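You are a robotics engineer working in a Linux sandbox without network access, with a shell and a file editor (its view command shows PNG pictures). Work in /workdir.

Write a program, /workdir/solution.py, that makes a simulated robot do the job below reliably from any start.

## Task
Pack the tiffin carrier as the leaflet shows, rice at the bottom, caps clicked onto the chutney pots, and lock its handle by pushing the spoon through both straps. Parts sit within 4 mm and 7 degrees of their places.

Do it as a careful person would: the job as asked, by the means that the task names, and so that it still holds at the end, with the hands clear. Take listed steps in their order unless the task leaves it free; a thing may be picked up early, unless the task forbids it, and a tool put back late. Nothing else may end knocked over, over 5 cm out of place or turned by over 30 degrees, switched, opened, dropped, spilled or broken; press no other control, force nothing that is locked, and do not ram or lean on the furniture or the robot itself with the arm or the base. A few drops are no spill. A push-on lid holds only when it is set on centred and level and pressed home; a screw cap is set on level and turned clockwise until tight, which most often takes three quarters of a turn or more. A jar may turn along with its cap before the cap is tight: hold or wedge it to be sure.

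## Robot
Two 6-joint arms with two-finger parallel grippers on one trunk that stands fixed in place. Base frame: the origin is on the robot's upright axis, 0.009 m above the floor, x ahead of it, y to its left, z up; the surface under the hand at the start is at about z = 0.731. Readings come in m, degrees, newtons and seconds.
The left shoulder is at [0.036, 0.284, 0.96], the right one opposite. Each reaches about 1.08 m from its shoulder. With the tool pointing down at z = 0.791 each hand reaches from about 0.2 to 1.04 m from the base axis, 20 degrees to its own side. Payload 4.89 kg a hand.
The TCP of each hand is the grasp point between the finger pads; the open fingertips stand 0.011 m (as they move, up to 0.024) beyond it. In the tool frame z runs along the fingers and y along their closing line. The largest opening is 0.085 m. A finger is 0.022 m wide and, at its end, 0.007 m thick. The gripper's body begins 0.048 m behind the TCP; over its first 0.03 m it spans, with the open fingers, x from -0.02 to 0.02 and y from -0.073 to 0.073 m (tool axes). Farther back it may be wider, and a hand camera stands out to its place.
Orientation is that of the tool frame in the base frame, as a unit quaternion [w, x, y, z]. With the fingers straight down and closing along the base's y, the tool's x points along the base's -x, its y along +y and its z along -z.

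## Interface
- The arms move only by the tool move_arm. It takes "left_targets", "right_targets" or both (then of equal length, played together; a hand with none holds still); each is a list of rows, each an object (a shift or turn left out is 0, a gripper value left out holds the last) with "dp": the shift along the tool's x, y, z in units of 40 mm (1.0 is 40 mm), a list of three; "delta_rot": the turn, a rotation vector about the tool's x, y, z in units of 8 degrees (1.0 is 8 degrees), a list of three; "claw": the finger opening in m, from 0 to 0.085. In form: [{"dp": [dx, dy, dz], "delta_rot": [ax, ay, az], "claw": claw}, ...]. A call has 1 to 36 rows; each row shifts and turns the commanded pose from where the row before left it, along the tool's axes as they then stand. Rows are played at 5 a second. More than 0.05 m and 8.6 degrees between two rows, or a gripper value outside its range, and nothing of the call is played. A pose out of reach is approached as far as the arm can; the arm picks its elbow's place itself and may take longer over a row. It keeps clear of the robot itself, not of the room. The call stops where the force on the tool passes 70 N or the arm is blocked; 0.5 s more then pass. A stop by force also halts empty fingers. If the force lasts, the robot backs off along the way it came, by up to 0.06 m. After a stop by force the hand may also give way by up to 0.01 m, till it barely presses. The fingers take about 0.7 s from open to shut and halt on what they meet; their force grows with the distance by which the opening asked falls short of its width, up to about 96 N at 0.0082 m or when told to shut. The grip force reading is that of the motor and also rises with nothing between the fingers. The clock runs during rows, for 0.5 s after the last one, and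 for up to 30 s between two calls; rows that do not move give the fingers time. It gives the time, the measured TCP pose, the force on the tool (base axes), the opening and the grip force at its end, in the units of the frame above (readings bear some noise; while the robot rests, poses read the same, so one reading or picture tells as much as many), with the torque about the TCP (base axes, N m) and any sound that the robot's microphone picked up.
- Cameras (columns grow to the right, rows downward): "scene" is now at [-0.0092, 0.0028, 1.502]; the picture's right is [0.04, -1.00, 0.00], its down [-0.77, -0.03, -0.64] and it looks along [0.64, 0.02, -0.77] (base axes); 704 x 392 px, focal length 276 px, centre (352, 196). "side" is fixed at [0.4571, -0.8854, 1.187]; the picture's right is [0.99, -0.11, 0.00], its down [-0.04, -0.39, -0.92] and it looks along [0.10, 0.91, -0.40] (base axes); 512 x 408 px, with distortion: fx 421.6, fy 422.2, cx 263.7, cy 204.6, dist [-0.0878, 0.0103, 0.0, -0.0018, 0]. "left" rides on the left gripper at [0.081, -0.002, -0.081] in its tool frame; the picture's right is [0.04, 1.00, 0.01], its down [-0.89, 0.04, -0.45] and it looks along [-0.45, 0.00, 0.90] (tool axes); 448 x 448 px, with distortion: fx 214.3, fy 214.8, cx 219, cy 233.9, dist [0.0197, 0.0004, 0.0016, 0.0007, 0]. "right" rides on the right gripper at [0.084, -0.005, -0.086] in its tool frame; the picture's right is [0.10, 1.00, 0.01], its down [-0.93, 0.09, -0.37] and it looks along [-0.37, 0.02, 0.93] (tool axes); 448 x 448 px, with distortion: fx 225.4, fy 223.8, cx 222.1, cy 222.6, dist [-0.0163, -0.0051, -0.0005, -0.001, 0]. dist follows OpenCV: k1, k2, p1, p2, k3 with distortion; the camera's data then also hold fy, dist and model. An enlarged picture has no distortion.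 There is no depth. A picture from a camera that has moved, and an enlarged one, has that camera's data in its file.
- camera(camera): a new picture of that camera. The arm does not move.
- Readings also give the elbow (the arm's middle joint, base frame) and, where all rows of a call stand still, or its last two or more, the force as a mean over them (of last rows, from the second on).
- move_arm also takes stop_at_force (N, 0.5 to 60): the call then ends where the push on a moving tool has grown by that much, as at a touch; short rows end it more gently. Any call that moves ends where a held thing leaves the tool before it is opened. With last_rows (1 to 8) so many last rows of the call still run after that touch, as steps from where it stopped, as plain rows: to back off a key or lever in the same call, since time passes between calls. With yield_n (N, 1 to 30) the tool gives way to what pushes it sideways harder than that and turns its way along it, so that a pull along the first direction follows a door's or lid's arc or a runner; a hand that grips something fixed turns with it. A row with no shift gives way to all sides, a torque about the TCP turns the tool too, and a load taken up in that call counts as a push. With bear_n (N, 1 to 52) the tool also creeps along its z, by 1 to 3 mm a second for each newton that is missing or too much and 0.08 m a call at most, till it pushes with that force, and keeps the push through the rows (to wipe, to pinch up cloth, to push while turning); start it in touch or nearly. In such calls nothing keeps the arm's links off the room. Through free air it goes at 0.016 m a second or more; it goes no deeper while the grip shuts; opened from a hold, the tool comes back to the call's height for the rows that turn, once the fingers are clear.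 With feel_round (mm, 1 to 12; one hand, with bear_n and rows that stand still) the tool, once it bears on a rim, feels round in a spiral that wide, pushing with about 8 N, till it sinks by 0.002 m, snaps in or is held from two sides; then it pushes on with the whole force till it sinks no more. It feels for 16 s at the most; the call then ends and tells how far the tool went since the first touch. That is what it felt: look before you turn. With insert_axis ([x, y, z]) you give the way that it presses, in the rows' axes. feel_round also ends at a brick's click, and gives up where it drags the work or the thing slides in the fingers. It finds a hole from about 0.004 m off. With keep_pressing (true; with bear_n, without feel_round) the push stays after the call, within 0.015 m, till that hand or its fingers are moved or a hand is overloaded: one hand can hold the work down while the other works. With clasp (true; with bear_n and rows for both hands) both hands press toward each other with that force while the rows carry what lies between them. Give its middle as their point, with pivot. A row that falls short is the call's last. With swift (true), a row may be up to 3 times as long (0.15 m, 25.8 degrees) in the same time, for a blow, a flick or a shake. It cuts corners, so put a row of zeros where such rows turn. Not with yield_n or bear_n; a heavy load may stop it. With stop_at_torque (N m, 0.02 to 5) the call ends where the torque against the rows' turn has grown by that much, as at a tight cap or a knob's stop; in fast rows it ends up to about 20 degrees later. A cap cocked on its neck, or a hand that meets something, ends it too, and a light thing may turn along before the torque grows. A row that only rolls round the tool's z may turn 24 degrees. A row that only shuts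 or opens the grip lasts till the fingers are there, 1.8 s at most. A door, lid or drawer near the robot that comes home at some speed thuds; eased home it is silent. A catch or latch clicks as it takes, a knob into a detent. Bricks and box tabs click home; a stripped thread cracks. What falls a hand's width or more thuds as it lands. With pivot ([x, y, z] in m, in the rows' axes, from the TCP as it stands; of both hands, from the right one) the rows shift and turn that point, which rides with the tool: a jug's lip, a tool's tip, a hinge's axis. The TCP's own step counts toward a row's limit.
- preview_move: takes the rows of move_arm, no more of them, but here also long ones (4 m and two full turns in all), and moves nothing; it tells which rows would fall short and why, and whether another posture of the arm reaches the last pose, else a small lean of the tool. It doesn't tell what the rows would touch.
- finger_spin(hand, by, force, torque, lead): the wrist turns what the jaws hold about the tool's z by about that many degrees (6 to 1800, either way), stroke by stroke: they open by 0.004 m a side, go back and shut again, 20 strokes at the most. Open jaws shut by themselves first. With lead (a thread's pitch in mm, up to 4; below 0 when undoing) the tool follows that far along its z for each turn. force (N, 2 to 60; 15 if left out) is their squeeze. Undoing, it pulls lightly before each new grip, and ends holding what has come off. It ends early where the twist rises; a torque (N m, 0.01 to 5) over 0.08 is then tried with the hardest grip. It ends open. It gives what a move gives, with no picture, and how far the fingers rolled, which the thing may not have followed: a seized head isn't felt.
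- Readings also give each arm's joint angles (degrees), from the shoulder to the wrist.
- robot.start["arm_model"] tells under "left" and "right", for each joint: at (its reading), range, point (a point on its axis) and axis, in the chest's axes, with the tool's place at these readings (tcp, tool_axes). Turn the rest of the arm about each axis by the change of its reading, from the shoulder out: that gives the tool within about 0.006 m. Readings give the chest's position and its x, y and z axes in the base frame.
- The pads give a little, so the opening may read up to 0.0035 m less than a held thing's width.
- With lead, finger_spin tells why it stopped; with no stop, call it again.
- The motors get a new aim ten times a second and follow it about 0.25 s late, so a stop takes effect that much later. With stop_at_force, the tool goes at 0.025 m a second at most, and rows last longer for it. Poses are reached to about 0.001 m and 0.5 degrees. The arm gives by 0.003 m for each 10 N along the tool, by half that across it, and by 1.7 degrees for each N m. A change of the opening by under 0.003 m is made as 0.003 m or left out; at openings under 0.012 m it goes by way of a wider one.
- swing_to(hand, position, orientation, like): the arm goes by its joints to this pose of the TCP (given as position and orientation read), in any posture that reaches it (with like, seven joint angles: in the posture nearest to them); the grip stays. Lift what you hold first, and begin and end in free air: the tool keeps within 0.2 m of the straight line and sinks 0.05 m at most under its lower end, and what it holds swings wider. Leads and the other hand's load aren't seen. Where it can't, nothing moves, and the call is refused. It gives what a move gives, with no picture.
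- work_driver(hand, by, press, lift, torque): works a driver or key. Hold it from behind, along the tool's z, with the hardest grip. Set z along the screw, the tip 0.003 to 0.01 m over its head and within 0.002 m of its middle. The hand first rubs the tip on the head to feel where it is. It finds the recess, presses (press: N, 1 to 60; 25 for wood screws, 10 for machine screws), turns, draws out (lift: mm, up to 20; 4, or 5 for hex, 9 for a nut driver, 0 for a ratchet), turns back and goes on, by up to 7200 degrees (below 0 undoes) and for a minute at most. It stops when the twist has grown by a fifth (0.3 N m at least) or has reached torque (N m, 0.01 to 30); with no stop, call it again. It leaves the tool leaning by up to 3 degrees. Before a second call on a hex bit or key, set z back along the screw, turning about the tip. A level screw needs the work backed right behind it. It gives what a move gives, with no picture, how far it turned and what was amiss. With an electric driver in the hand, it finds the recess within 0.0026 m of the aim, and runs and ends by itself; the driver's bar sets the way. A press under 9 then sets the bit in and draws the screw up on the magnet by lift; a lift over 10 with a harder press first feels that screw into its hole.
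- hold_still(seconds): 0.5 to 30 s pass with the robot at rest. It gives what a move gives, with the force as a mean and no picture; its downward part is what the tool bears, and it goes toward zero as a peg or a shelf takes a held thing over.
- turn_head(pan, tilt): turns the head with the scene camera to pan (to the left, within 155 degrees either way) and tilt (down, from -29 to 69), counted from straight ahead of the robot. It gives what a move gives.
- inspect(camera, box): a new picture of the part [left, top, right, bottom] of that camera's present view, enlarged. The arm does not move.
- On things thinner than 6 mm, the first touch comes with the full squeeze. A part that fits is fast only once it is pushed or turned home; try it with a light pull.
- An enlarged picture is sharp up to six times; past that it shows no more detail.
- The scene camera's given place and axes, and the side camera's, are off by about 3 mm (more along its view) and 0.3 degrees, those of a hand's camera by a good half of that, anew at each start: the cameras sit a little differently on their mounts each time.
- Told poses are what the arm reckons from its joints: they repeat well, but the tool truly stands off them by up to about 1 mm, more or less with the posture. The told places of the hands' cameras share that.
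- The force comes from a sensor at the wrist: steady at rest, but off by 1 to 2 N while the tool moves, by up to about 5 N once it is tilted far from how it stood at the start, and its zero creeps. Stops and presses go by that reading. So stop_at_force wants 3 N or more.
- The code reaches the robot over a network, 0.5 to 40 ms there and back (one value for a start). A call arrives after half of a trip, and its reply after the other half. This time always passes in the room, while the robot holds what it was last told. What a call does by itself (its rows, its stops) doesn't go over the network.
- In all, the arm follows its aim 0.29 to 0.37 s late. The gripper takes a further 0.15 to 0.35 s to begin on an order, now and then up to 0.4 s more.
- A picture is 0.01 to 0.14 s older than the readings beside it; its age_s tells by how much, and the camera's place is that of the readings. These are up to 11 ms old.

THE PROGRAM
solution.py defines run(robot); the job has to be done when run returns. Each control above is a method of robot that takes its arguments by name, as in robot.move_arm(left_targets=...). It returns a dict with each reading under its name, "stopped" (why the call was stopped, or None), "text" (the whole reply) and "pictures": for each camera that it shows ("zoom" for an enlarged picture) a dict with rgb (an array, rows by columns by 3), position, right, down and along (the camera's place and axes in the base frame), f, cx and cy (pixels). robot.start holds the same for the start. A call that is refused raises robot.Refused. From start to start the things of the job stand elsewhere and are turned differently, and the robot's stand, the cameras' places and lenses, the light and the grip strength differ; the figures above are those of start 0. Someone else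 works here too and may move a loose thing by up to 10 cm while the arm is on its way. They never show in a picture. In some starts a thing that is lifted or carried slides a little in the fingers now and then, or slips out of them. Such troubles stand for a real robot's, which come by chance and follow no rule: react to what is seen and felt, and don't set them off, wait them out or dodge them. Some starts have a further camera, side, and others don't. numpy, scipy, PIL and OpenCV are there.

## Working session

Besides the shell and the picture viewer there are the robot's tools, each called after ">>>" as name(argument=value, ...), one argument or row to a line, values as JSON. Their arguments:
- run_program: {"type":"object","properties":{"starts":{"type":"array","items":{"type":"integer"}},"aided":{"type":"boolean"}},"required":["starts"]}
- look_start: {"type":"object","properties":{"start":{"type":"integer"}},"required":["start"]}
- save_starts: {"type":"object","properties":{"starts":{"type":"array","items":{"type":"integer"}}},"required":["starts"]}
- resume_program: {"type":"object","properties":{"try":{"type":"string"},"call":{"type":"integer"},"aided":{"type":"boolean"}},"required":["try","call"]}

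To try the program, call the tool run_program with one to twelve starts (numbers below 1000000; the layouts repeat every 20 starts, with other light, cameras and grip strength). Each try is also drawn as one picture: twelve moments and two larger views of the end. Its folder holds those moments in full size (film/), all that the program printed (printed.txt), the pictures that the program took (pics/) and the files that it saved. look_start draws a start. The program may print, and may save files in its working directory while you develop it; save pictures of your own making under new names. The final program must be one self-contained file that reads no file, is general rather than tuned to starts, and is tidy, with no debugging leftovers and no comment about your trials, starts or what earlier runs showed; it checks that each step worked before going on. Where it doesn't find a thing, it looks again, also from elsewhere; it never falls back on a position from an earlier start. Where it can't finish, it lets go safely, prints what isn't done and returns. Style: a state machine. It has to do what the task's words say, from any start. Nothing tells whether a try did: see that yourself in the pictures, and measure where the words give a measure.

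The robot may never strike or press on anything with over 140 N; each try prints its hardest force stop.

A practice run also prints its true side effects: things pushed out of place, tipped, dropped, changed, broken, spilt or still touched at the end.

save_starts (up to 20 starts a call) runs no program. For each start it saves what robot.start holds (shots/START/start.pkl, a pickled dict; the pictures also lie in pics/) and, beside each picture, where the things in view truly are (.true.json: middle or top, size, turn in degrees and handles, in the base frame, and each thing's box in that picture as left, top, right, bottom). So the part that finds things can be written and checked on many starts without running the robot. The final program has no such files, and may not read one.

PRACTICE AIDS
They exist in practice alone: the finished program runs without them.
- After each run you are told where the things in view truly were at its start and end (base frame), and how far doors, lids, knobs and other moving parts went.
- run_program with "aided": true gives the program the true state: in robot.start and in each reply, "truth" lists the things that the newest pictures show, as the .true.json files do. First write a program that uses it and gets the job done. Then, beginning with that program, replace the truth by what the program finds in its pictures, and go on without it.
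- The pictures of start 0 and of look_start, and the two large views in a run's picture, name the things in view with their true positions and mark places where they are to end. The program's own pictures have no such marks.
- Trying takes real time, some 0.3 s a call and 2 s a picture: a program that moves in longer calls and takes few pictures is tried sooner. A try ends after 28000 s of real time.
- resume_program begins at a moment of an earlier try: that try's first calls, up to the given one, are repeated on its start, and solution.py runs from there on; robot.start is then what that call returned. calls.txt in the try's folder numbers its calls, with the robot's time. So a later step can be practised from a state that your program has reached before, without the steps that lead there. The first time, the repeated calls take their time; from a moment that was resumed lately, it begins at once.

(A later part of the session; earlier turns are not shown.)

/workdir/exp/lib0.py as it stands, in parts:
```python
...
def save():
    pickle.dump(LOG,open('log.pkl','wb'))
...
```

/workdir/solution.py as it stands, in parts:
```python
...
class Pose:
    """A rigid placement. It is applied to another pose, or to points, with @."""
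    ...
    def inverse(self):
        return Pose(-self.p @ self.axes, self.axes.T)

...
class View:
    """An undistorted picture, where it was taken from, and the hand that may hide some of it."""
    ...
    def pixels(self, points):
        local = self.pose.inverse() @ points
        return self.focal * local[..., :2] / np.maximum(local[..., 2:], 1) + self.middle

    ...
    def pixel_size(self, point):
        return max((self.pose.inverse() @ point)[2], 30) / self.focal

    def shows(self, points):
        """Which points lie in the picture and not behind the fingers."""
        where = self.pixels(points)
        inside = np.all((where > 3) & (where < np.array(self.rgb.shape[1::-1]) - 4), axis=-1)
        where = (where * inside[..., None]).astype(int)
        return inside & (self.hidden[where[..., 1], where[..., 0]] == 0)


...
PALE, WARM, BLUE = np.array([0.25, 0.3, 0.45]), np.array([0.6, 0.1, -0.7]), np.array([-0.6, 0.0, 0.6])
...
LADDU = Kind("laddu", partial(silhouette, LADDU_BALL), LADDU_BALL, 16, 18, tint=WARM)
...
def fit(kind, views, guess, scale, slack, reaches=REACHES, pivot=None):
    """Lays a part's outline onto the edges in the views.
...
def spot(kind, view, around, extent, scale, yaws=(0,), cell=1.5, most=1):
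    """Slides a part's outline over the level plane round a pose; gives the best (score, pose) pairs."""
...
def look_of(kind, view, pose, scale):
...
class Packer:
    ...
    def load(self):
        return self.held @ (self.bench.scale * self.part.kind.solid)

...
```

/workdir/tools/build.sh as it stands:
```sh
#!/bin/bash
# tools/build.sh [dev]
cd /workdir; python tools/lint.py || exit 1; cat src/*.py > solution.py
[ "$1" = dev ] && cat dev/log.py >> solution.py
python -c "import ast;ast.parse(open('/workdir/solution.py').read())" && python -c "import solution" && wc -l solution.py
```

```bash
cd /workdir && sed -n 1520,1860p solution.py
```

```text
class Grip(Enum):
    GOOD = auto()
    POOR = "it has shifted in the fingers"
    LOST = "it slipped out of the fingers"


SURFACE_GUESS = 740.0
TROUBLES_A_STEP = 12
DODGES = np.r_[circle(0, 0, 1), circle(1.5, 0, 4), circle(2.8, 0, 8)]   # where to try next when a part catches
SPOON_LEGS = (138, 3.5), (24, 20), (0, 3.5)     # how far the spoon has yet to go after each push, and its speed
CALIBRATION_VIEWS = [((0, 0, 1), 270, 0), ((-0.5, 0, 1), 290, 0), ((0, -0.5, 1), 300, -90), ((0.35, 0, 1), 290, -45),
                     ((0, 0.5, 1), 300, 0), ((-0.2, 0, 1), 280, 90), ((0, 0, 1), 430, 45)]


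class Packer:
    """The state machine. Each state is the method of its name, which returns the next state or raises Trouble."""

    def __init__(self, robot):
        self.robot = robot
        self.head = Camera(robot, "scene")
        self.arms = [Arm(robot, "left"), Arm(robot, "right")]
        self.arms[1].other, self.arms[0].other = self.arms
        self.bench = None
        self.packed = {}        # the parts in place, by the name of their step
        self.troubles = 0       # in the present step
        self.part = None        # the part at work,
        self.seat = None        # where it is going,
        self.visit = None       # how the hand gets to it or to its seat,
        self.held = None        # and its pose in the tool frame while it is gripped
        self.way_out = []       # the poses that lead the hand back to the safe height

    def run(self, state=State.SURVEY):
        while state:
            try:
                state = getattr(self, state.name.lower())()
            except (Trouble, self.robot.Refused) as trouble:
                print(f"{self.step.name if self.step else 'end'}: {trouble}")
                self.troubles += 1
                if state is State.FINISH:
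                    break
                state = State.RECOVER if self.troubles < TROUBLES_A_STEP else State.FINISH
        undone = [step.name for step in STEPS if step.name not in self.packed]
        print("Not done: " + ", ".join(undone) if undone else "The tiffin carrier is packed and locked.")

    # ---- states

    def survey(self):
        """Finds the frame, the leaflet and the loose parts roughly, from afar."""
        for arm in self.arms:
            arm.move(arm.parking)
        for eye, y in product([self.head] + self.arms, (0, 250, -250)):
            sights = [(eye.view(middle, 180), middle, (170, 200)) for middle in lattice((520, 800), y, SURFACE_GUESS)]
            frame = best_of(find for sight, scale in product(sights, span(0.9, 1.16, 0.02))
                            for find in recognise(FRAME, *sight, scale))
            if frame:
                break
        else:
            raise Trouble("the frame is nowhere to be seen")
        self.bench = bench = Bench(frame.pose, frame.scale)
        behind = bench.board @ (0, -170, 0)
        leaflet = best_of(recognise(LEAFLET, self.head.view(behind, 230), behind, (100, 170), 1.0))
        bench.parts.append(Part(LEAFLET, leaflet.pose if leaflet else Pose(behind), loose=False))
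        self.move_in()
        bench.notice(self.head_sights())
        return State.CALIBRATE

    def calibrate(self):
        """Learns how each hand's camera sits, and the size of the parts, from views round a tin."""
        bench, rounds, frame_views = self.bench, [], []
        for arm in self.arms:
            self.use(arm)
            tins = [part for part in bench.loose() if part.kind in TINS]
            if not tins:
                raise Trouble("no tin is to be seen")
            tin = min(tins, key=lambda part: apart(part.pose.p, arm.shoulder))
            views = [self.views(self.middle(tin), 95, [direction], distance, yaw)[0]
                     for direction, distance, yaw in CALIBRATION_VIEWS]
            found = measure_size(views, tin.pose, bench.scale)
            if found.quality < 0.5:
                raise Trouble(f"the views of the {arm.name} camera don't agree")
            bench.anchor(Pose((*bench.board.p[:2], found.pose.p[2]), bench.board.axes), found.scale)
            rounds.append((arm, views, found))
        sizes, weights = zip(*((found.scale, (1.02 - found.quality) ** -2) for _, _, found in rounds))
        bench.anchor(bench.board, np.average(sizes, weights=weights))
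        for arm, views, found in reversed(rounds):
            arm.camera.correction = arm.camera.correction @ fit_mount(views, found.pose, bench.scale).correction
            self.use(arm)
            frame_views += self.stereo(Part(FRAME, bench.board.raised(60)), 130)
        found = measure(FRAME, frame_views, bench.board, bench.scale, 30)
        if found.quality < 0.4:
            raise Trouble("the frame isn't where it seemed to be")
        bench.anchor(found.pose, bench.scale)
        self.move_in()
        self.packed["frame"] = bench.frame
        return State.CHOOSE

    def choose(self):
        if not self.step:
            return State.FINISH
        parts = self.bench.loose(self.step.kind)
        if not parts:
            return State.SEARCH
        self.part = min(parts, key=lambda part: (not self.bench.in_carrier(part.pose.p), part.tries))
        self.part.tries += 1
        return State.LOOK

    def search(self):
        """Looks for a missing part from afar, then from close by: all over the bench, and on top of other parts."""
        bench, kind = self.bench, self.step.kind
        self.travel(self.arm.parking)
        bench.notice(self.head_sights())
        for sight in self.sweep(bench.board @ lattice((400, 150, -150, -400), (-150, 30, 210), 0), (140, 170)):
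            bench.notice([sight])
            if kind is HANDLE:
                bench.notice_stray(TOPPLED_HANDLE, sight)
        tops = [part.pose.p + 10 * UP for part in bench.loose() if part.kind in TIERS and kind is not IDLI]
        for sight in self.sweep([np.r_[bench.board.p[:2], self.true_seat().p[2] + 5], *tops], (70, 90)):
            bench.notice_stray(kind, sight)
        if not bench.loose(kind):
            raise Trouble("it is nowhere to be seen")
        return State.CHOOSE

    def look(self):
        """Measures the part and its neighbours."""
        bench, part = self.bench, self.part
        self.use(self.arms[bool(bench.aside(part.pose.p) < 0) or part.kind is SPOON])
        if part.kind.small and bench.in_carrier(part.pose.p):
            self.look_into_carrier()
        views = self.stereo(part, part.kind.radius / 2 + 100)
        bench.notice([(view, np.r_[part.pose.p[:2], bench.board.p[2]], (120, 120)) for view in views])
        if part not in bench.parts:
            close_by = (other for other in bench.loose(part.kind.proper) if apart(other.pose.p, part.pose.p) < 80)
            self.part = part = next(close_by, part)
        for other in bench.loose():
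            if apart(other.pose.p, part.pose.p) < other.kind.radius / 2 + part.kind.radius / 2 + 85:
                if bench.in_carrier(other.pose.p):
                    guess = other.pose.raised(self.true_seat().p[2] - other.pose.p[2])
                    found = measure(other.kind.on_any_ground, views, guess, bench.scale, seated=True)
                else:
                    found = measure(other.kind, views, other.pose, bench.scale)
                likely = other is part or abs(found.pose.p[2] - other.pose.p[2]) < 16
                likely = likely and bench.vacant(found.pose.p, other) and not mistaken(other.kind, views, found)
                if found.quality > 0.45 and likely:
                    other.pose = found.pose
                elif other is part:
                    bench.parts.remove(part)
        if part not in bench.parts:
            raise Trouble("it isn't where it was last seen")
        part.kind = as_it_lies(part.kind, views, part.pose, bench)
        return self.accept() if self.sits_right() and not part.kind.lie else State.PLAN

    def plan(self):
        """Chooses hand and grip, or both hands for a tin. What no grip gets to its seat goes to a free spot first."""
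        bench, part = self.bench, self.part
        if part.kind is IDLI and part.pose.tilt < 7 and np.linalg.norm(part.pose.p - self.true_seat().p) < 8:
            return State.NUDGE
        pairs = [self.arms, self.arms[::-1]] if part.kind in TINS else []
        singles = [(arm, None) for arm in self.arms if arm.side * bench.aside(part.pose.p) > -200]
        for self.seat, teams in product([self.true_seat()] + bench.free_spots(part), (pairs, singles)):
            visits = {arm: visit for arm, helper in teams if (visit := plan_take(arm, bench, part, self.seat, helper))}
            if visits:
                self.use(min(visits, key=lambda arm: visits[arm].cost + 0.15 * (arm is not self.arm)))
                self.visit = visits[self.arm]
                return State.TAKE
        raise Trouble("no hand can get at it")

    def take(self):
        arm, part, hold, scale = self.arm, self.part, HOLDS[self.part.kind], self.bench.scale
        grip = part.pose.inverse() @ self.visit.goal
        part.grasps += (self.visit.goal,)
        opening = hold.width * scale + OPEN_TO_TAKE
        for helper, offset in self.visit.helpers.items():
            arm.join(helper, offset, self.visit.top, opening)
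        self.approach(self.visit, opening)
        view = arm.view(self.middle(part), part.kind.radius * scale + 15)
        found = fit(part.kind, [view], part.pose, scale, (1, 1, 1, 0, 0, 0.5 * bool(part.kind.period)))
        if found.quality < 0.4:
            raise Trouble("it has moved")
        part.pose = found.pose
        if part.kind is SPOON:
            self.bench.rests = self.bench.rests or part.pose
        goal = part.pose @ grip
        arm.settle(goal.moved(0.7 * LIFT))
        if arm.feel(goal.raised(-hold.dip), 4, speed=12, near=3 + hold.dip) > 3 + hold.dip:
            raise Trouble("the fingers met something")
        self.close_on(arm, hold)
        error = arm.pose.inverse() @ goal
        self.held = turn(y=error.rotation[1]).moved(error.p * (1, 0, 1)) @ grip.inverse()
        if part.kind is SPOON and part.pose.p[2] > self.bench.board.p[2] + TIN_HEIGHT:
            self.way_out = [pose.moved(part.pose.axes[:, 0] * SPOON_STROKE * scale) for pose in (goal, self.way_out[1])]
        if arm.feel(self.way_out[0], 9 if part.kind in TINS else 5, speed=25):
            self.let_go(OPEN_TO_TAKE)
            self.way_out = [aloft(arm, self.bench, arm.goal)]
            raise Trouble("it doesn't come free")
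        self.way_out.pop(0)
        self.measure_load()
        self.withdraw()
        if part.kind.lie:
            return State.HAND_OVER
        return State.AIM if self.bench.in_carrier(self.seat.p) else State.SET_ASIDE

    def hand_over(self):
        """Passes a part that was picked up as it had fallen to the other hand, which takes it the right way up."""
        giver, taker, part, scale = self.arm, self.arm.other, self.part, self.bench.scale
        visit, hold = plan_hand_over(giver, self.bench, part, self.held.inverse()), HOLDS[part.kind.proper]
        if not visit:
            return State.SET_ASIDE
        grip = self.held.inverse() @ visit.helpers[taker]
        ways = {giver: way_to_meeting(giver, visit.goal), taker: way_to_meeting(taker, visit.goal @ self.held @ grip)}
        giver.move(ways[giver][0], speed=100)
        self.way_out = ways[giver][::-1]
        giver.move(*ways[giver], visit.goal, speed=100, rest=2)
        self.measure_load()
        taker.move(ways[taker][0], opening=hold.width * scale + OPEN_TO_TAKE)
        try:
            goal = giver.pose @ self.held @ grip
            taker.move(*ways[taker], rest=2)
            taker.settle(goal @ shift(z=-35))
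            if taker.feel(goal, 4, speed=12, near=3) > 3:
                raise Trouble("the other hand's fingers met something")
            self.close_on(taker, hold)
            held = taker.pose.inverse() @ giver.pose @ self.held @ part.kind.lie.scaled(scale)
            self.let_go(5)
            self.arm, self.held, part.kind, self.way_out = taker, held, part.kind.proper, ways[taker][::-1]
        finally:
            idle = self.arm.other
            idle.move(*ways[idle][::-1], speed=60)
            idle.travel(idle.parking)
        self.withdraw()
        self.measure_load()
        return State.AIM

    def aim(self):
        """Measures the seat with the hand turned as it will be there, so that the camera's errors cancel."""
        arm, bench = self.arm, self.bench
        if not self.find_way_in():
            return State.SET_ASIDE
        base = self.packed[self.step.base]
        base = Part(STRAPS, base.pose) if self.part.kind is HANDLE else base
        tool = Pose(axes=self.visit.goal.axes)
        ahead, views = np.arcsin(tool.axes[2, 0]) / (5 if self.part.kind is SPOON else 2) + 0.05, []
        for side in (0.25, -0.25):
            back = tool @ unit(np.array([np.sin(ahead), side, -np.cos(ahead)]))
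            pose = tool.moved(self.middle(base) + 200 * back) @ Pose(-arm.camera.mount.p)
            pose = pose.moved(back * (aloft(arm, bench, pose, self.load).p[2] - pose.p[2]) / back[2])
            self.travel(arm.drawn_in(aloft(arm, bench, pose, self.load)), rest=2)
            views.append(arm.view(self.middle(base), 125 if base.kind is FRAME else base.kind.radius * 1.2 + 20))
        self.measure_load()
        before = base.pose
        self.remeasure(base, views)
        if self.part.kind is SPOON:     # these views run along the handle and tell little about it lengthwise
            base.pose = base.pose @ shift(x=(base.pose.inverse() @ before).p[0])
        if not self.find_way_in():
            return State.SET_ASIDE
        return State.THREAD if self.part.kind is SPOON else State.PLACE

    def place(self):
        arm, hold = self.arm, HOLDS[self.part.kind]
        self.approach(self.visit)
        arm.settle(self.visit.hover)
        self.land(self.visit, hold)
        self.part.pose = self.visit.rest.levelled()
        self.let_go(hold.play)
        self.withdraw()
        return State.CHECK

    def thread(self):
        """Pushes the spoon through one strap after the other, lined up before each with the head's camera."""
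        self.approach(self.visit)
        misses = 0
        for stop, speed in SPOON_LEGS:
            while not self.push_spoon(stop, speed, DODGES[misses % len(DODGES)] / 2.7):
                misses += 1
                if misses == 2 * len(DODGES):
                    raise Trouble("it doesn't go through the straps")
        self.part.pose = self.seat
        self.let_go(HOLDS[SPOON].play)
        self.withdraw()
        return State.CHECK

    def set_aside(self):
        self.put_down()
        raise Trouble("it was set aside for a better grip")

    def check(self):
        """Looks whether the part sits where the leaflet has it."""
        part, scale = self.part, self.bench.scale
        views = self.look_into_carrier() if part.kind.small else self.close_ups(part)
        if part.kind is SPOON:
            self.remeasure(self.packed["handle"], views)
        found = measure(part.kind.on_any_ground, views, self.true_seat(), scale, 12, twist=6, seated=True)
        if found.quality < 0.4 or mistaken(part.kind, views, found):
            raise Trouble("it isn't to be seen in its place")
        part.pose = found.pose
        if not self.sits_right():
            raise Trouble("it doesn't sit right")
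        return self.accept()

    def nudge(self):
        """Brings the open fingers down round an idli that has bounced off its seat, and pushes it back with one pad."""
        part, seat = self.part, self.true_seat()
        arm, visit = self.hand_for(partial(plan_nudge, seat=seat))
        self.approach(visit, HOLDS[IDLI].width * self.bench.scale + 2 * NUDGE_PLAY)
        arm.settle(visit.hover)
        if arm.feel(visit.goal, 3, speed=7, near=1) > 1:
            raise Trouble("the fingers met something")
        push = visit.goal.axes[:, 1] * (visit.goal.axes[:, 1] @ (seat.p - part.pose.p))
        slack = NUDGE_PLAY + 1.7    # the pad meets the idli above its widest
        arm.feel(visit.goal.moved(push + slack * unit(push)), 3, speed=5)
        arm.move(visit.goal.moved(push), speed=10)
        self.way_out[0] = visit.hover.moved(push)
        self.withdraw()
        return State.CHECK

    def press(self):
        """Presses a cap with the fingertips, harder and harder, until it clicks."""
        arm, visit = self.hand_for(plan_press)
        self.approach(visit, 0)
        arm.feel(visit.goal.raised(-4), 3, speed=7, near=8)
        for force in (20, 35, 52):
            if not self.clicked:
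                arm.play([{}] * 10, bear_n=force)
        arm.catch_up()
        if not self.clicked:
            raise Trouble("it didn't click")
        self.tick_off()
        self.withdraw()
        self.look_into_carrier()
        return State.CHOOSE

    def recover(self):
        """Brings the hand back to the safe height, and goes on with the part or looks for it anew."""
        grip = self.get_clear()
        if not self.packed:
            return State.SURVEY
        if not self.held:
            return State.CHOOSE
        if grip is Grip.GOOD and self.troubles % 3:
```

```bash
cd /workdir && sed -n 1860,2146p solution.py
```

```text
        if grip is Grip.GOOD and self.troubles % 3:
            return State.HAND_OVER if self.part.kind.lie else State.AIM
        return State.SET_ASIDE

    def finish(self):
        """Sets down what is still held, and takes the hand away."""
        self.get_clear()
        if self.held:
            self.put_down()
        self.travel(self.arm.parking)

    # ---- what is being done

    @property
    def step(self):
        """The next step. A part that already lies in the carrier goes to the nearest of its kind's free seats."""
        undone, part = [step for step in STEPS if step.name not in self.packed], self.part
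        if undone and part and part.loose and part.kind is undone[0].kind and self.bench.in_carrier(part.pose.p):
            return min((step for step in undone if step.kind is part.kind),
                       key=lambda step: apart(self.true_seat(step).p, part.pose.p))
        return undone[0] if undone else None

    @property
    def load(self):
        return self.held @ (self.bench.scale * self.part.kind.solid)

    def middle(self, part):
        return part.pose @ (UP * part.kind.level * self.bench.scale)

    def true_seat(self, step=None):
        """A step's seat, drawn a little towards the frame's axis so that the tiers' small offsets don't add up."""
        step = step or self.step
        base = self.packed[step.base]
        return base.pose.levelled().moved(-np.clip(base.off_axis / 2, -1, 1)) @ step.seat.scaled(self.bench.scale)

    @property
    def clicked(self):
        return any(arm.clicked for arm in self.arms)

    def sits_right(self):
        """Whether the part lies in its seat. A near miss counts only after some tries at putting it right."""
        kind, strict = self.part.kind, self.troubles < 4
        if kind is CAP and self.clicked and self.bench.in_carrier(self.part.pose.p):
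            return True
        error, offset = self.true_seat().inverse() @ self.part.pose, 4
        if kind is IDLI:    # it has play in its quarter, and can be nudged only sideways
            offset = 2.6 if strict and abs(error.p[1]) > 1.6 else 5
        lean = 7 if kind.small else 1 if kind in TIERS and strict else 2
        return np.linalg.norm(error.p) < offset and error.tilt < lean

    def accept(self):
        return State.PRESS if self.part.kind is CAP else self.tick_off()

    def find_way_in(self):
        self.seat = self.true_seat()
        self.visit = plan_release(self.arm, self.bench, self.part, self.seat, self.held.inverse())
        return self.visit

    def tick_off(self):
        self.part.loose = False
        self.packed[self.step.name] = self.part
        self.troubles = 0
        for arm in self.arms:
            arm.clicked = False
        return State.CHOOSE

    # ---- seeing

    def head_sights(self):
        middles = self.bench.board @ lattice((370, 0, -370), (-130, 170), 0)
        return [(self.head.view(middle, 180), middle, (170, 210)) for middle in middles]

    def sweep(self, places, extent):
        """Sights of one place after the other, as long as the part that is due is missing."""
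        for place in places:
            if not self.bench.loose(self.step.kind):
                self.use(self.arms[bool(self.bench.aside(place) < 0)])
                yield self.views(place, extent[1] + 30, [UP], 400)[0], place, extent

    def views(self, point, radius, directions, distance=300, yaw=None):
        views = []
        for pose in vantages(self.arm, self.bench, point, directions, distance, yaw):
            self.travel(pose, rest=2)
            views.append(self.arm.view(point, radius))
        return views

    def stereo(self, part, radius, spread=0.28):
        """Two views from above, past the carrier's sides; after each trouble from somewhat elsewhere."""
        point, board = self.middle(part), self.bench.board
        outward = board.axes[:, 0] if self.bench.in_carrier(point) else point - board.p
        outward = part.pose.axes[:, 0] if part.kind.proper is SPOON else outward
        change = (0, 25, -25)[self.troubles % 3]
        across = turn(z=change) @ (spread * unit(np.cross(UP, outward)))
        return self.views(point, radius, [UP + across, UP - across], 260, self.arm.yaw(self.arm.goal) + 2 * change)

    def close_ups(self, part):
        spread = 0.2 if part.kind in TINS else 0.28     # a tin's wall would hide what lies in it
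        return self.stereo(part, part.kind.radius * self.bench.scale + 15, spread)

    def look_into_carrier(self):
        """Views of the top tin, which is measured anew in them."""
        tin = [part for part in self.packed.values() if part.kind in TINS][-1]
        views = self.close_ups(tin)
        self.remeasure(tin, views)
        return views

    def remeasure(self, part, views):
        """Brings a part of the carrier, and what lies in it, up to date: the stack shifts a little as it grows."""
        scale, frame = self.bench.scale, self.bench.frame
        kind = SEATED_HANDLE if part.kind is HANDLE else part.kind.on_any_ground
        guesses = [part.pose]
        if kind is not STRAPS:
            guesses.append(triangulate(kind, views, part.pose, scale, 12, height_known=True))
        slack = 3, 3, {FRAME: 0, STRAPS: 0, SEATED_HANDLE: 0.2}.get(kind, 3), 0, 0, 1.5 * bool(kind.period)
        found = refit(kind, views, guesses, scale, slack)
        if found.quality < 0.3:
            raise Trouble(f"the {part.kind.name} isn't to be seen in its place")
        for content in self.bench.contents(part):
            content.pose = found.pose @ part.pose.inverse() @ content.pose
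        part.pose = found.pose
        if kind in TINS:
            centred = Pose((*part.pose.p[:2], frame.pose.p[2]), part.pose.axes)
            found = refit(STRAPS, views, [frame.pose, centred], scale, (2, 1, 0, 0, 0, 1))
        if kind in (*TINS, STRAPS) and found.quality > 0.5:
            frame.pose = found.pose
            part.off_axis = (part.off_axis + (part.pose.p - frame.pose.p) * (1, 1, 0)) / 2

    def judge_grip(self):
        """Sees how the part sits in the fingers, if it still does. The grip on soft food is too light to go by."""
        arm, kind, scale = self.arm, self.part.kind, self.bench.scale
        view = arm.view(arm.pose @ self.held @ (UP * kind.level * scale), 1.3 * kind.radius * scale + 5)
        found = measure_held(kind, view, arm.pose, self.held, scale, len(arm.team))
        if found.quality > 0.58:
            self.held = arm.pose.inverse() @ found.pose
        if not (found.quality > 0.45 and HOLDS[kind].soft or arm.pinches()):
            return Grip.LOST
        return Grip.GOOD if found.quality > 0.3 and arm.spans(HOLDS[kind].width * scale) else Grip.POOR

    def measure_spoon(self):
        """Sees how the spoon lies against the handle; returns how far it has yet to go."""
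        arm, scale = self.arm, self.bench.scale
        if not arm.pinches():
            raise Trouble(Grip.LOST.value)
        view = self.head.view(self.seat @ (70, 0, 0), 115)
        found = sight_spoon(view, self.packed["handle"].pose, arm.pose @ self.held, scale)
        held = arm.pose.inverse() @ found.pose
        if found.quality > 0.45 and np.linalg.norm(held @ (BOWL_AT * scale, 0, 0) - PADS.p) < 20:
            self.held = held
        return (self.seat.inverse() @ arm.pose @ self.held).p[0] / scale

    def measure_load(self):
        if (grip := self.judge_grip()) is not Grip.GOOD:
            raise Trouble(grip.value)

    # ---- moving

    def move_in(self):
        """Tells the arms where the bench is, and parks them beside the carrier."""
        board = self.bench.board
        for arm in self.arms:
            beside, arm.neighbour = board @ lattice((330 * arm.side, -330 * arm.side), board.p[0] - 420, 440)
            arm.board, arm.parking = board, down().moved(beside)
            arm.move(arm.parking)

    def use(self, arm):
        if arm is not self.arm:
            self.travel(self.arm.parking)
            self.arm = arm

    def hand_for(self, planner):
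        """Puts to work the first hand for which a planner finds a way to the part; gives the hand and that way."""
        for arm in self.arm, self.arm.other:
            if visit := planner(arm, self.bench, self.part):
                self.use(arm)
                return arm, visit
        raise Trouble("no hand can get at it")

    def travel(self, pose, **options):
        self.arm.travel(pose, 140 if self.held else 200, **options)

    def approach(self, visit, opening=None):
        self.travel(visit.top, opening=opening)
        self.way_out = [visit.top]
        if not self.held:
            self.arm.move(visit.hover, speed=100, rest=2)
        elif self.arm.feel(visit.hover, 4, speed=25):
            raise Trouble("it met something on its way down")
        self.way_out = [visit.hover, visit.top]

    def withdraw(self):
        while self.way_out:
            self.arm.move(self.way_out[0], speed=50 if len(self.way_out) > 1 else 120)
            self.way_out.pop(0)
        if not self.held:
            self.arm.part_ways()

    def close_on(self, arm, hold):
        """Closes in two goes, as fast fingers dent.

        Jaws that are sent a millimetre past their first touch press hard, so soft food is felt for in small steps.
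        """
        width = hold.width * self.bench.scale
        for tighter in 0.2 * self.part.slips + 0.35 * np.arange(10 if hold.soft else 1):
            opening = width - hold.squeeze - tighter
            if width > 12:
                arm.claw(max(opening + 3.2, width + 1.3 - tighter))
            arm.claw(opening)
            if arm.pinches() and arm.spans(width):
                if arm.squeeze < 10 and not hold.soft:
                    arm.claw(opening - 3.2)
                return
        arm.claw(width + OPEN_TO_TAKE)
        raise Trouble("the fingers didn't get hold of it")

    def let_go(self, play):
        """Opens no wider than need be, so that the pads guide what drops."""
        self.held = None
        for wider in (0, 3):
            self.arm.claw(HOLDS[self.part.kind].width * self.bench.scale + play + wider)
            if self.arm.squeeze < 1.2:
                break

    def land(self, visit, hold):
        """Feels the way into the seat, making up for what the part slides in the fingers.

        Where the part catches on an edge, it tries again a little to the side.
        """
        arm, back = self.arm, unit(visit.way)
        across = unit(np.cross(back, (1, 0, 0)))
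        dodges = DODGES @ [across, np.cross(back, across), back]
        aim, load, misses = visit.goal, self.load, 0
        for _ in dodges:
            self.measure_load()
            if np.linalg.norm(self.load - load, axis=1).max() > 2:
                aim, load, misses = visit.rest @ self.held.inverse(), self.load, 0
                if np.linalg.norm((aim.inverse() @ visit.goal).rotation) > 4:
                    raise Trouble("it has turned in the fingers")
            goal = aim.moved(dodges[misses])
            arm.move(goal.moved(back * (back @ (arm.goal.p - goal.p))), speed=20)
            short = arm.feel(goal.moved(-hold.beyond * back), 4, speed=7, near=hold.near + hold.beyond) - hold.beyond
            if hold.beyond and not arm.touched:
                raise Trouble("it finds nothing to rest on")
            if short < hold.near + min(misses, 5) * (self.part.kind in TINS):   # a tin that sags touches down early
                return
            arm.move(goal.moved((short + 3) * back), speed=20, rest=2)
            misses += 1
        raise Trouble("it doesn't go into its place")

    def push_spoon(self, stop, speed, dodge):
        """Lines the spoon up and pushes it on; tells whether it got there. Where it meets something, it backs off."""
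        arm, scale = self.arm, self.bench.scale
        neck, back, to_go = shift(x=58 * scale), scale * self.seat.axes[:, 0], self.measure_spoon()
        aim = self.seat @ neck @ turn(y=dodge[1], z=dodge[0]) @ neck.inverse() @ self.held.inverse()
        arm.settle(aim.moved(to_go * back))
        self.way_out[0] = aim.moved(SPOON_STROKE * back)
        if arm.try_move(aim.moved(stop * back), speed=speed, stop_at_force=3):
            return True
        arm.move(arm.goal.moved(5 * back), speed=20, rest=2)
        return False

    def put_down(self):
        """Sets the part on a free spot, feeling all the way down, as it may hang lower than it should."""
        arm, bench, part = self.arm, self.bench, self.part
        visit = plan_put_down(arm, bench, part, self.held)
        self.travel(visit.top)
        self.way_out = [visit.top]
        if not arm.feel(visit.goal.raised(20), 4, speed=25):
            arm.feel(visit.goal.raised(-HOLDS[part.kind].beyond), 4, speed=7, near=12)
        part.pose = visit.rest.levelled()
        self.let_go(HOLDS[part.kind].play)
        self.withdraw()

    def get_clear(self):
        """Withdraws the hand, and tells how it holds the part, if it held it."""
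        grip = self.held and self.judge_grip()
        if grip is Grip.LOST:
            fallen = (self.arm.pose @ self.held).levelled()
            level = self.true_seat() if self.bench.in_carrier(fallen.p) else self.bench.board
            self.part.pose = fallen.raised(level.p[2] - fallen.p[2])
            self.part.slips += 1
            self.let_go(HOLDS[self.part.kind].play)
        self.withdraw()
        return grip


def run(robot):
    Packer(robot).run()
```

```bash
cd /workdir && ls runs/056_start11 && ls runs/056_start11/pics | wc -l && ls runs/056_start11/pics | tail -20 && tail -30 runs/056_start11/calls.txt | cut -c1-200 && cat runs/056_start11/pics/$(ls runs/056_start11/pics | grep json | tail -1); ls tools dev; ls shots
```

```text
calls.txt
film
film.png
pics
printed.txt
solution.py
796
983_zoom.json
983_zoom.png
984_zoom.json
984_zoom.png
985_zoom.json
985_zoom.png
986_zoom.json
986_zoom.png
989_zoom.json
989_zoom.png
991_zoom.json
991_zoom.png
993_zoom.json
993_zoom.png
995_zoom.json
995_zoom.png
997_zoom.json
997_zoom.png
999_zoom.json
999_zoom.png
968 1644.5 s move_arm
969 1644.5 s inspect
970 1647.8 s move_arm
971 1647.8 s inspect
972 1650.1 s move_arm
973 1650.2 s inspect
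974 1652.5 s move_arm
975 1652.5 s inspect
976 1657.2 s move_arm
977 1661.6 s move_arm
978 1662.9 s move_arm
979 1662.9 s inspect
980 1665.2 s move_arm
981 1665.2 s inspect
982 1667.5 s move_arm
983 1667.5 s inspect
984 1671.0 s move_arm
985 1671.0 s inspect
986 1673.3 s move_arm
987 1673.3 s inspect
988 1675.6 s move_arm
989 1676.8 s move_arm
990 1676.9 s inspect
991 1681.2 s move_arm
992 1684.4 s move_arm
993 1684.4 s inspect
994 1687.5 s move_arm
995 1690.7 s move_arm
996 1690.7 s inspect
997 1693.8 s move_arm
{"position": [0.5265, 0.1597, 1.1539], "right": [0.6501, -0.7579, 0.0544], "down": [-0.7414, -0.6169, 0.2643], "along": [-0.1667, -0.2122, -0.9629], "f": 433.3, "cx": 248.6, "cy": 337.9, "age_s": 0.033}dev:
collect.py
fall.py
log.py

tools:
build.sh
c.sh
d.py
drift.py
e.py
ed.py
ef.py
f.py
g.py
k.py
l.py
land.py
lint.py
mont.py
q.py
resume.sh
s.py
sheet.py
shorts.py
slides.py
slips.py
sp.py
t.py
tab.py
v.py
0
1
2
3
4
5
6
7
8
9
```

```bash
cd /workdir && cat dev/log.py; cat tools/resume.sh; cat tmp/only0.py; cat tools/ed.py
```

```text
# ---- development wrapper (never part of the final file)
import pickle, time, traceback, sys
LOG, FITS, TRACE = [], [], []
np.set_printoptions(precision=1, suppress=True, linewidth=200)
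TRUTH = {}
NAMES = {"rice tin": "rice", "quartered tin": "quartered", "green tin": "green", "pot": "chutney", "straps": "frame", "tin": " tin"}


KINDS = {k.name: k for k in list(globals().values())[::-1] if isinstance(k, Kind)} | {n: k for n, k in list(globals().items()) if isinstance(k, Kind)}
def kname(k): return [n for n, o in KINDS.items() if o.lie is k.lie][0] if k.lie else k.name


def say(*a):
    TRACE.append("%4d " % (len(LOG) - 1) + " ".join(str(x) for x in a))


def slim(reply):
    out = dict(reply)
    out["pictures"] = {k: dict(p, rgb=cv2.imencode(".jpg", p["rgb"][..., ::-1], [1, 97, cv2.IMWRITE_JPEG_SAMPLING_FACTOR, cv2.IMWRITE_JPEG_SAMPLING_FACTOR_444])[1]) for k, p in reply.get("pictures", {}).items()}
    return out


class Tap:
    def __init__(self, robot):
        self._robot, self.start, self.Refused = robot, robot.start, robot.Refused
        LOG.append(("start", {}, slim(robot.start)))

    def __getattr__(self, name):
        def call(**kw):
            try:
                reply = getattr(self._robot, name)(**kw)
            except self.Refused as e:
                LOG.append((name, kw, {"refused": str(e)})); say("REFUSED", e)
                raise
            LOG.append((name, kw, slim(reply)))
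            if reply.get("pictures"): TRUTH["now"] = reply.get("truth") or []
            if name == "move_arm":
              for h in [h for h in ("left", "right") if h + "_targets" in kw]:
                rows = kw[h + "_targets"]
                extra = [l[:110] for l in reply["text"].split("\n") if "heard" in l or "reach" in l]
                if len([k for k in kw if "targets" in k]) == 2 or reply["stopped"] or extra or "dp" not in rows[0] or "stop_at_force" in kw and len(rows) < 36:
                    say("   ", h[0], {k: v for k, v in kw.items() if "targets" not in k} or "", "claw %.1f" % (1000 * rows[0]["claw"]) if "claw" in rows[0] else "", 1000 * np.array(reply[h + "_position"]), "F", reply[h + "_force"], "w %.1f g %.1f" % (1000 * reply[h + "_gripper_width"], reply[h + "_grip_force"]),
                        ("TOUCH" if "as much as was asked" in reply["stopped"] else reply["stopped"][:200]) if reply["stopped"] else "", extra or "")
            return reply
        return call


def versus(kind, pose, scale):
    ts = [t for t in TRUTH.get("now", []) if NAMES.get(kind.name, kind.name) in t["name"] and t["size"][0] < .26]
    if not ts: return ""
    t = min(ts, key=lambda t: np.linalg.norm(1000 * np.array(t["centre"]) - pose @ (0, 0, 500 * t["size"][2])))
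    d = pose @ (0, 0, 500 * t["size"][2]) - 1000 * np.array(t["centre"])
    return "| err %s yaw %s tilt* %s" % (d, "%.1f" % wrap(pose.yaw - t["yaw"], 180) if kind.period else "-", t["tilt"])


_vi = View.__init__
def _view_init(self, picture, correction, tool=None, opening=None):
    _vi(self, picture, correction, tool, opening)
    self.info = (len(LOG) - 1, (correction.p, correction.axes), tool and (tool.p, tool.axes), opening)
View.__init__ = _view_init


def _spy(f):
    def g(kind, views, guess, scale, *a, **k):
        r = f(kind, views, guess, scale, *a, **k)
        who = sys._getframe(1).f_code.co_name
        if hasattr(Packer, who):
            FITS.append(dict(who=who, kind=kname(kind), views=[v.info for v in views], guess=(guess.p, guess.axes), pose=(r.pose.p, r.pose.axes), scale=r.scale, quality=r.quality, truth=TRUTH.get("now")))
            say("  #%d" % (len(FITS) - 1), who, kname(kind), "q %.2f" % r.quality, r.pose.p, "d", r.pose.p - guess.p, "yaw %.1f tilt %.1f" % (r.pose.yaw, r.pose.tilt), "s %.4f" % r.scale if r.scale != scale else "", versus(kind, r.pose, scale))
        return r
    return g
fit, measure = _spy(fit), _spy(measure)
_mm = measure_size
def measure_size(views, tin, scale):
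    def calibrate(): return _spy(lambda *a: _mm(views, tin, scale))(ANY_TIN, views, tin, scale)
    return calibrate()
_rf = refit
def refit(kind, views, guesses, scale, slack):
    if sys._getframe(1).f_code.co_name != "remeasure": return _rf(kind, views, guesses, scale, slack)
    def remeasure(): return _spy(lambda *a: _rf(kind, views, guesses, scale, slack))(kind, views, guesses[0], scale)
    return remeasure()
_mh = measure_held
def measure_held(kind, view, tool, held, scale, hands):
    def measure_load(): return _spy(lambda *a: _mh(kind, view, tool, held, scale, hands))(kind, [view], tool @ held, scale)
    return measure_load()

_ss = sight_spoon
def sight_spoon(view, handle, spoon, scale):
    def measure_spoon(): return _spy(lambda *a: _ss(view, handle, spoon, scale))(SPOON, [view], spoon, scale)
    before = view.pose
    r = measure_spoon(); c = before.inverse() @ view.pose
    FITS[-1]["views"] = [(view.info[0], (c.p, c.axes), None, None)]; FITS[-1]["handle"] = (handle.p, handle.axes)
    e = handle.inverse() @ r.pose
    say("      rel tip", e @ (-99 * scale, 0, 0) / scale, "neck", e @ (58 * scale, 0, 0) / scale)
    return r


import io, base64, zlib
SNAPS = {}
def freeze(packer, name):
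    class P(pickle.Pickler):
        def persistent_id(self, o):
            if isinstance(o, Kind): return ("kind", kname(o))
            if isinstance(o, Tap): return ("robot", 0)
            if isinstance(o, type) and globals().get(o.__name__) is o: return ("class", o.__name__)
            if isinstance(o, np.ndarray) and o.ndim == 3 and o.dtype == np.uint8: return ("rgb", o.shape)
    b = io.BytesIO(); P(b, 1 + 1).dump((packer, name)); return zlib.compress(b.getvalue())
def thaw(blob, robot):
    class U(pickle.Unpickler):
        def persistent_load(self, i):
            return {"kind": lambda: KINDS[i[1]], "robot": lambda: robot, "class": lambda: globals()[i[1]], "rgb": lambda: np.zeros(i[1], np.uint8)}[i[0]]()
    return U(io.BytesIO(zlib.decompress(blob))).load()
RESUME = None


def _state(name):
    f = getattr(Packer, name)
    def g(self):
        t = time.process_time()
        if name in ("choose", "take", "hand_over", "aim", "place", "thread", "set_aside", "check", "press", "nudge", "recover"): SNAPS[len(LOG) - 1] = freeze(self, name)
        if name != "choose": say(name.upper(), self.step and self.step.name, self.arm.name if name in ("take", "look") else "")
        try:
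            return f(self)
        except Trouble as e:
            say("!! TROUBLE", e); raise
        finally:
            if name in ("plan", "aim") and self.visit:
                g_ = self.visit.goal
                say("    cost %.2f" % self.visit.cost, g_.p, "yaw %.0f pitch %.1f roll %.1f" % ((g_ @ turn(y=180)).yaw, np.degrees(np.arcsin(g_.axes[2, 0])), np.degrees(np.arcsin(g_.axes[2, 1]))), "way", self.visit.way, "cpu %.1f" % (time.process_time() - t))
            if name in ("survey", "search") and self.bench: say("    parts", len(self.bench.loose()))
    setattr(Packer, name, g)
for _s in State: _state(_s.name.lower())

_run = run


def run(robot):
    t0 = time.time()
    try:
        if RESUME:
            packer, name = thaw(base64.b64decode(RESUME[min(RESUME, key=lambda t: abs(t - robot.start["time_s"]))]), Tap(robot))
            for a in packer.arms:
                if not hasattr(a, 'helpers'): a.helpers = {}; a.wrist = -UP * a.hand_length
                if not hasattr(a, 'margin'): a.margin = 0.
            packer.arms[1].other, packer.arms[0].other = packer.arms
            if not hasattr(packer.bench, 'rests'): packer.bench.rests = next((p.home for p in packer.bench.parts + [packer.part] if p.kind is SPOON), None)
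            packer.run(State[name.upper()])
        else:
            _run(Tap(robot))
    except Exception:
        say(traceback.format_exc()); print(traceback.format_exc()[-600:])
    finally:
        pickle.dump((LOG, FITS, SNAPS), open("log.pkl", "wb"))
        open("trace.txt", "w").write("\n".join(TRACE) + "\n")
        print("real %.0f s, cpu %.0f s, calls %d" % (time.time() - t0, time.process_time(), len(LOG)))
#!/bin/bash
# tools/resume.sh RUN:CALL ... [extra.py] : dev build that goes on from those snapshots (told apart by the robot's time)
cd /workdir; tools/build.sh dev; python - "$@" <<'PY'
import pickle,base64,sys
R={}; extra=''
for a in sys.argv[1:]:
    if ':' not in a: extra=open(a).read(); continue
    r,c=a.split(':'); S=pickle.load(open('runs/%s/log.pkl'%r,'rb'))[2]
    t=[float(l.split()[1]) for l in open('runs/%s/calls.txt'%r) if l.split()[0]==c][0]
    R[t]=base64.b64encode(S[int(c)]); print(a,t)
open('solution.py','a').write('\nRESUME=%r\n'%R+extra)
PY

_ch = Packer.choose
_pr = Packer.run
def _run_some(self, state=State.SURVEY):
    k = self.part.kind.proper
    last = [s for s in STEPS if s.kind is k and s.name not in self.packed and s.base in self.packed][:1]
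    STEPS[:] = [s for s in STEPS if s.name in self.packed] + last
    self.troubles = 0
    return _pr(self, state)
Packer.run = _run_some
def sub(f,*pairs):
    import glob
    f=glob.glob('/workdir/src/'+f+'*')[0] if '/' not in f else f
    s=open(f).read()
    for a,b in zip(pairs[::2],pairs[1::2]):
        assert s.count(a)==1,(s.count(a),a)
        s=s.replace(a,b)
    open(f,'w').write(s)
def block(f,start,end,new):
    import glob
    f=glob.glob('/workdir/src/'+f+'*')[0] if '/' not in f else f
    s=open(f).read(); assert s.count(start)==1,(s.count(start),start)
    i=s.index(start); j=s.index(end,i+1) if end else len(s)
    open(f,'w').write(s[:i]+new+s[j:])
```

```bash
cd /workdir && cat > tmp/la.py <<'E'
import sys,glob,json; sys.path.insert(0,'.')
from solution import *
from PIL import Image
np.set_printoptions(precision=1,suppress=True)
def views(run):
    for f in sorted(glob.glob(f'runs/{run}/pics/*_zoom.json'),key=lambda f:int(f.split('/')[-1].split('_')[0])):
        p=json.load(open(f)); p['rgb']=np.array(Image.open(f[:-4]+'png').convert('RGB')); yield f.split('/')[-1],View(p,Pose())
for run,P,bz,s in (('056_start11',(475,47,758),755,1.0),('056_start17',(447,-54,759),755,1.05)):
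    P=np.array(P,float); tiles=[]
    for n,v in views(run):
        if not v.shows(P[None])[0] or (v.pose.inverse()@P)[2]<0: continue
        if len(tiles)>=12: break
        around=np.r_[P[:2],bz]
        sc,pose=spot(LADDU,v,Pose(around),(30,30),s)[0]
        l=look_of(LADDU,v,pose,s)
        f=fit(LADDU,[v],pose,s,(4,4,0,0,0,0,.03))
        print(run,n,v.pose.p,'score %.2f'%sc,pose.p,'warm %.2f contrast %.2f q %.2f'%(l.warmth,l.contrast,f.quality))
        c=v.pixels(P); r=45/v.pixel_size(P)
        M=np.array([[100/r,0,100-c[0]*100/r],[0,100/r,100-c[1]*100/r]])
        a=cv2.warpAffine(v.rgb,M,(200,200),flags=cv2.INTER_CUBIC); t=cv2.warpAffine(v.tones@np.float32(WARM),M,(200,200))
        t=np.clip((t+30)*2,0,255).astype(np.uint8)
        tiles.append(np.vstack([a,np.dstack([t]*3)]))
    Image.fromarray(np.hstack(tiles[:6])).save(f'tmp/{run}.png')
Image.fromarray(np.vstack([np.array(Image.open(f'tmp/056_start{k}.png')) for k in (11,17)])).save('tmp/a.png')
E
python tmp/la.py
```

```text
056_start11 006_zoom.json [  -7.9    4.6 1504. ] score 0.66 [463.   42.5 755. ] warm 0.71 contrast 1.23 q 0.48
056_start11 015_zoom.json [  -7.9    4.6 1504. ] score 0.64 [463.   42.5 755. ] warm 0.71 contrast 1.20 q 0.50
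056_start11 072_zoom.json [ 674.2 -200.6 1053.6] score 0.41 [479.5  35.  755. ] warm 0.06 contrast 1.18 q 0.46
056_start11 126_zoom.json [ 623.5  244.1 1054. ] score 0.34 [476.5  54.5 755. ] warm 0.05 contrast 1.06 q 0.33
056_start11 136_zoom.json [598.6 286.7 937.2] score 0.20 [505.   39.5 755. ] warm 0.23 contrast 0.91 q 0.21
056_start11 141_zoom.json [595.5 287.9 936.7] score 0.10 [484.   21.5 755. ] warm 0.03 contrast 1.07 q 0.08
056_start11 148_zoom.json [ 674.2   38.6 1097.8] score 0.43 [475.  47. 755.] warm 0.05 contrast 2.36 q 0.35
056_start11 259_zoom.json [ 738.6  -28.9 1043.9] score 0.29 [484.  41. 755.] warm 0.06 contrast 1.21 q 0.36
056_start11 262_zoom.json [ 800.4   46.9 1044.7] score 0.31 [487.  44. 755.] warm 0.06 contrast 1.45 q 0.32
056_start11 297_zoom.json [ 806.9   19.5 1039.3] score 0.25 [484.   48.5 755. ] warm 0.05 contrast 1.11 q 0.40
056_start11 339_zoom.json [ 686.1   34.4 1098.4] score 0.45 [475.  47. 755.] warm 0.05 contrast 2.31 q 0.35
056_start11 572_zoom.json [  -7.8    4.6 1504. ] score 0.62 [463.   42.5 755. ] warm 0.70 contrast 1.18 q 0.50
056_start17 006_zoom.json [  -9.2    5.4 1502.1] score 0.59 [436.5 -55.5 755. ] warm 0.70 contrast 1.15 q 0.48
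056_start17 015_zoom.json [  -9.3    5.4 1502.1] score 0.55 [438. -54. 755.] warm 0.69 contrast 1.10 q 0.49
056_start17 058_zoom.json [ 810.9   -1.7 1069. ] score 0.10 [448.5 -57.  755. ] warm 0.05 contrast 1.24 q 0.08
056_start17 072_zoom.json [ 615.1 -245.6 1056.6] score 0.43 [475.5 -31.5 755. ] warm 0.32 contrast 0.98 q 0.29
056_start17 097_zoom.json [ 634.8   15.5 1116.8] score 0.46 [444. -51. 755.] warm 0.78 contrast 0.89 q 0.24
056_start17 161_zoom.json [ 670.7  -84.5 1084.5] score 0.38 [450.  -58.5 755. ] warm 0.04 contrast 2.61 q 0.25
056_start17 315_zoom.json [ 783.1  -13.6 1050.8] score 0.15 [460.5 -49.5 755. ] warm 0.04 contrast 1.20 q 0.24
056_start17 317_zoom.json [ 711.9   56.1 1050.9] score 0.19 [477.  -79.5 755. ] warm 0.27 contrast 0.95 q 0.11
056_start17 318_zoom.json [ 712.    56.  1050.9] score 0.18 [477.  -79.5 755. ] warm 0.28 contrast 0.95 q 0.09
056_start17 589_zoom.json [  -9.3    5.4 1502.1] score 0.56 [436.5 -54.  755. ] warm 0.69 contrast 1.07 q 0.50
056_start17 591_zoom.json [  -9.3    5.5 1502.1] score 0.31 [436.5 -52.5 755. ] warm 0.70 contrast 1.01 q 0.53
056_start17 603_zoom.json [ 512.3  146.2 1157.8] score 0.32 [477. -72. 755.] warm 0.29 contrast 1.09 q 0.15
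```

View /workdir/tmp/a.png

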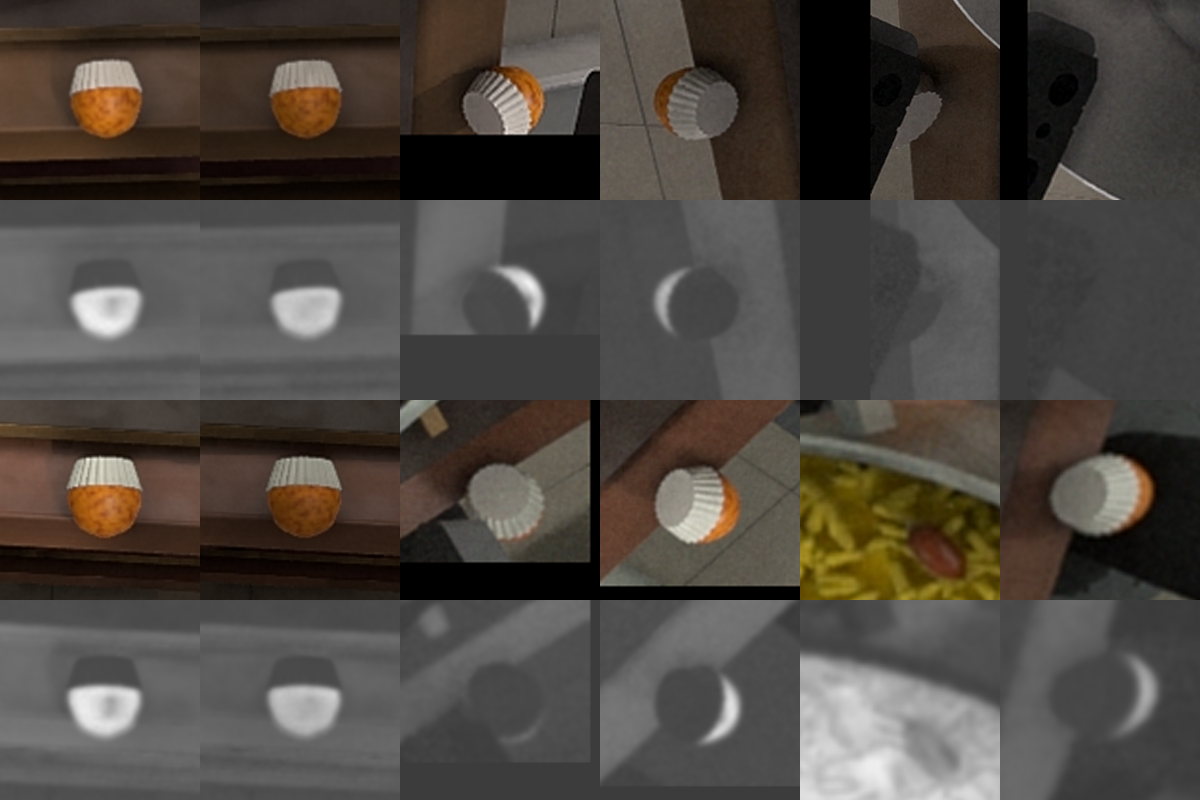

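>>> save_starts(
  starts=[10,11,12,13,14,15,16,17,18,19,30,31,33,34,37,38,51,57,71,77],
)

```text
shots/10: start.pkl, pics/000_scene.true.json, pics/000_right.true.json, pics/000_left.true.json, pics/000_side.true.json
shots/11: start.pkl, pics/000_scene.true.json, pics/000_right.true.json, pics/000_left.true.json, pics/000_side.true.json
shots/12: start.pkl, pics/000_scene.true.json, pics/000_right.true.json, pics/000_left.true.json, pics/000_side.true.json
shots/13: start.pkl, pics/000_scene.true.json, pics/000_right.true.json, pics/000_left.true.json, pics/000_side.true.json
shots/14: start.pkl, pics/000_scene.true.json, pics/000_right.true.json, pics/000_left.true.json, pics/000_side.true.json
shots/15: start.pkl, pics/000_scene.true.json, pics/000_right.true.json, pics/000_left.true.json, pics/000_side.true.json
shots/16: start.pkl, pics/000_scene.true.json, pics/000_right.true.json, pics/000_left.true.json, pics/000_side.true.json
shots/17: start.pkl, pics/000_scene.true.json, pics/000_right.true.json, pics/000_left.true.json, pics/000_side.true.json
shots/18: start.pkl, pics/000_scene.true.json, pics/000_right.true.json, pics/000_left.true.json, pics/000_side.true.json
shots/19: start.pkl, pics/000_scene.true.json, pics/000_right.true.json, pics/000_left.true.json, pics/000_side.true.json
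shots/30: start.pkl, pics/000_scene.true.json, pics/000_right.true.json, pics/000_left.true.json, pics/000_side.true.json
shots/31: start.pkl, pics/000_scene.true.json, pics/000_right.true.json, pics/000_left.true.json, pics/000_side.true.json
shots/33: start.pkl, pics/000_scene.true.json, pics/000_right.true.json, pics/000_left.true.json, pics/000_side.true.json
shots/34: start.pkl, pics/000_scene.true.json, pics/000_right.true.json, pics/000_left.true.json, pics/000_side.true.json
start 37: the simulator could not run this start; take another
shots/38: start.pkl, pics/000_scene.true.json, pics/000_right.true.json, pics/000_left.true.json, pics/000_side.true.json
shots/51: start.pkl, pics/000_scene.true.json, pics/000_right.true.json, pics/000_left.true.json, pics/000_side.true.json
shots/57: start.pkl, pics/000_scene.true.json, pics/000_right.true.json, pics/000_left.true.json, pics/000_side.true.json
shots/71: start.pkl, pics/000_scene.true.json, pics/000_right.true.json, pics/000_left.true.json, pics/000_side.true.json
shots/77: start.pkl, pics/000_scene.true.json, pics/000_right.true.json, pics/000_left.true.json, pics/000_side.true.json
```

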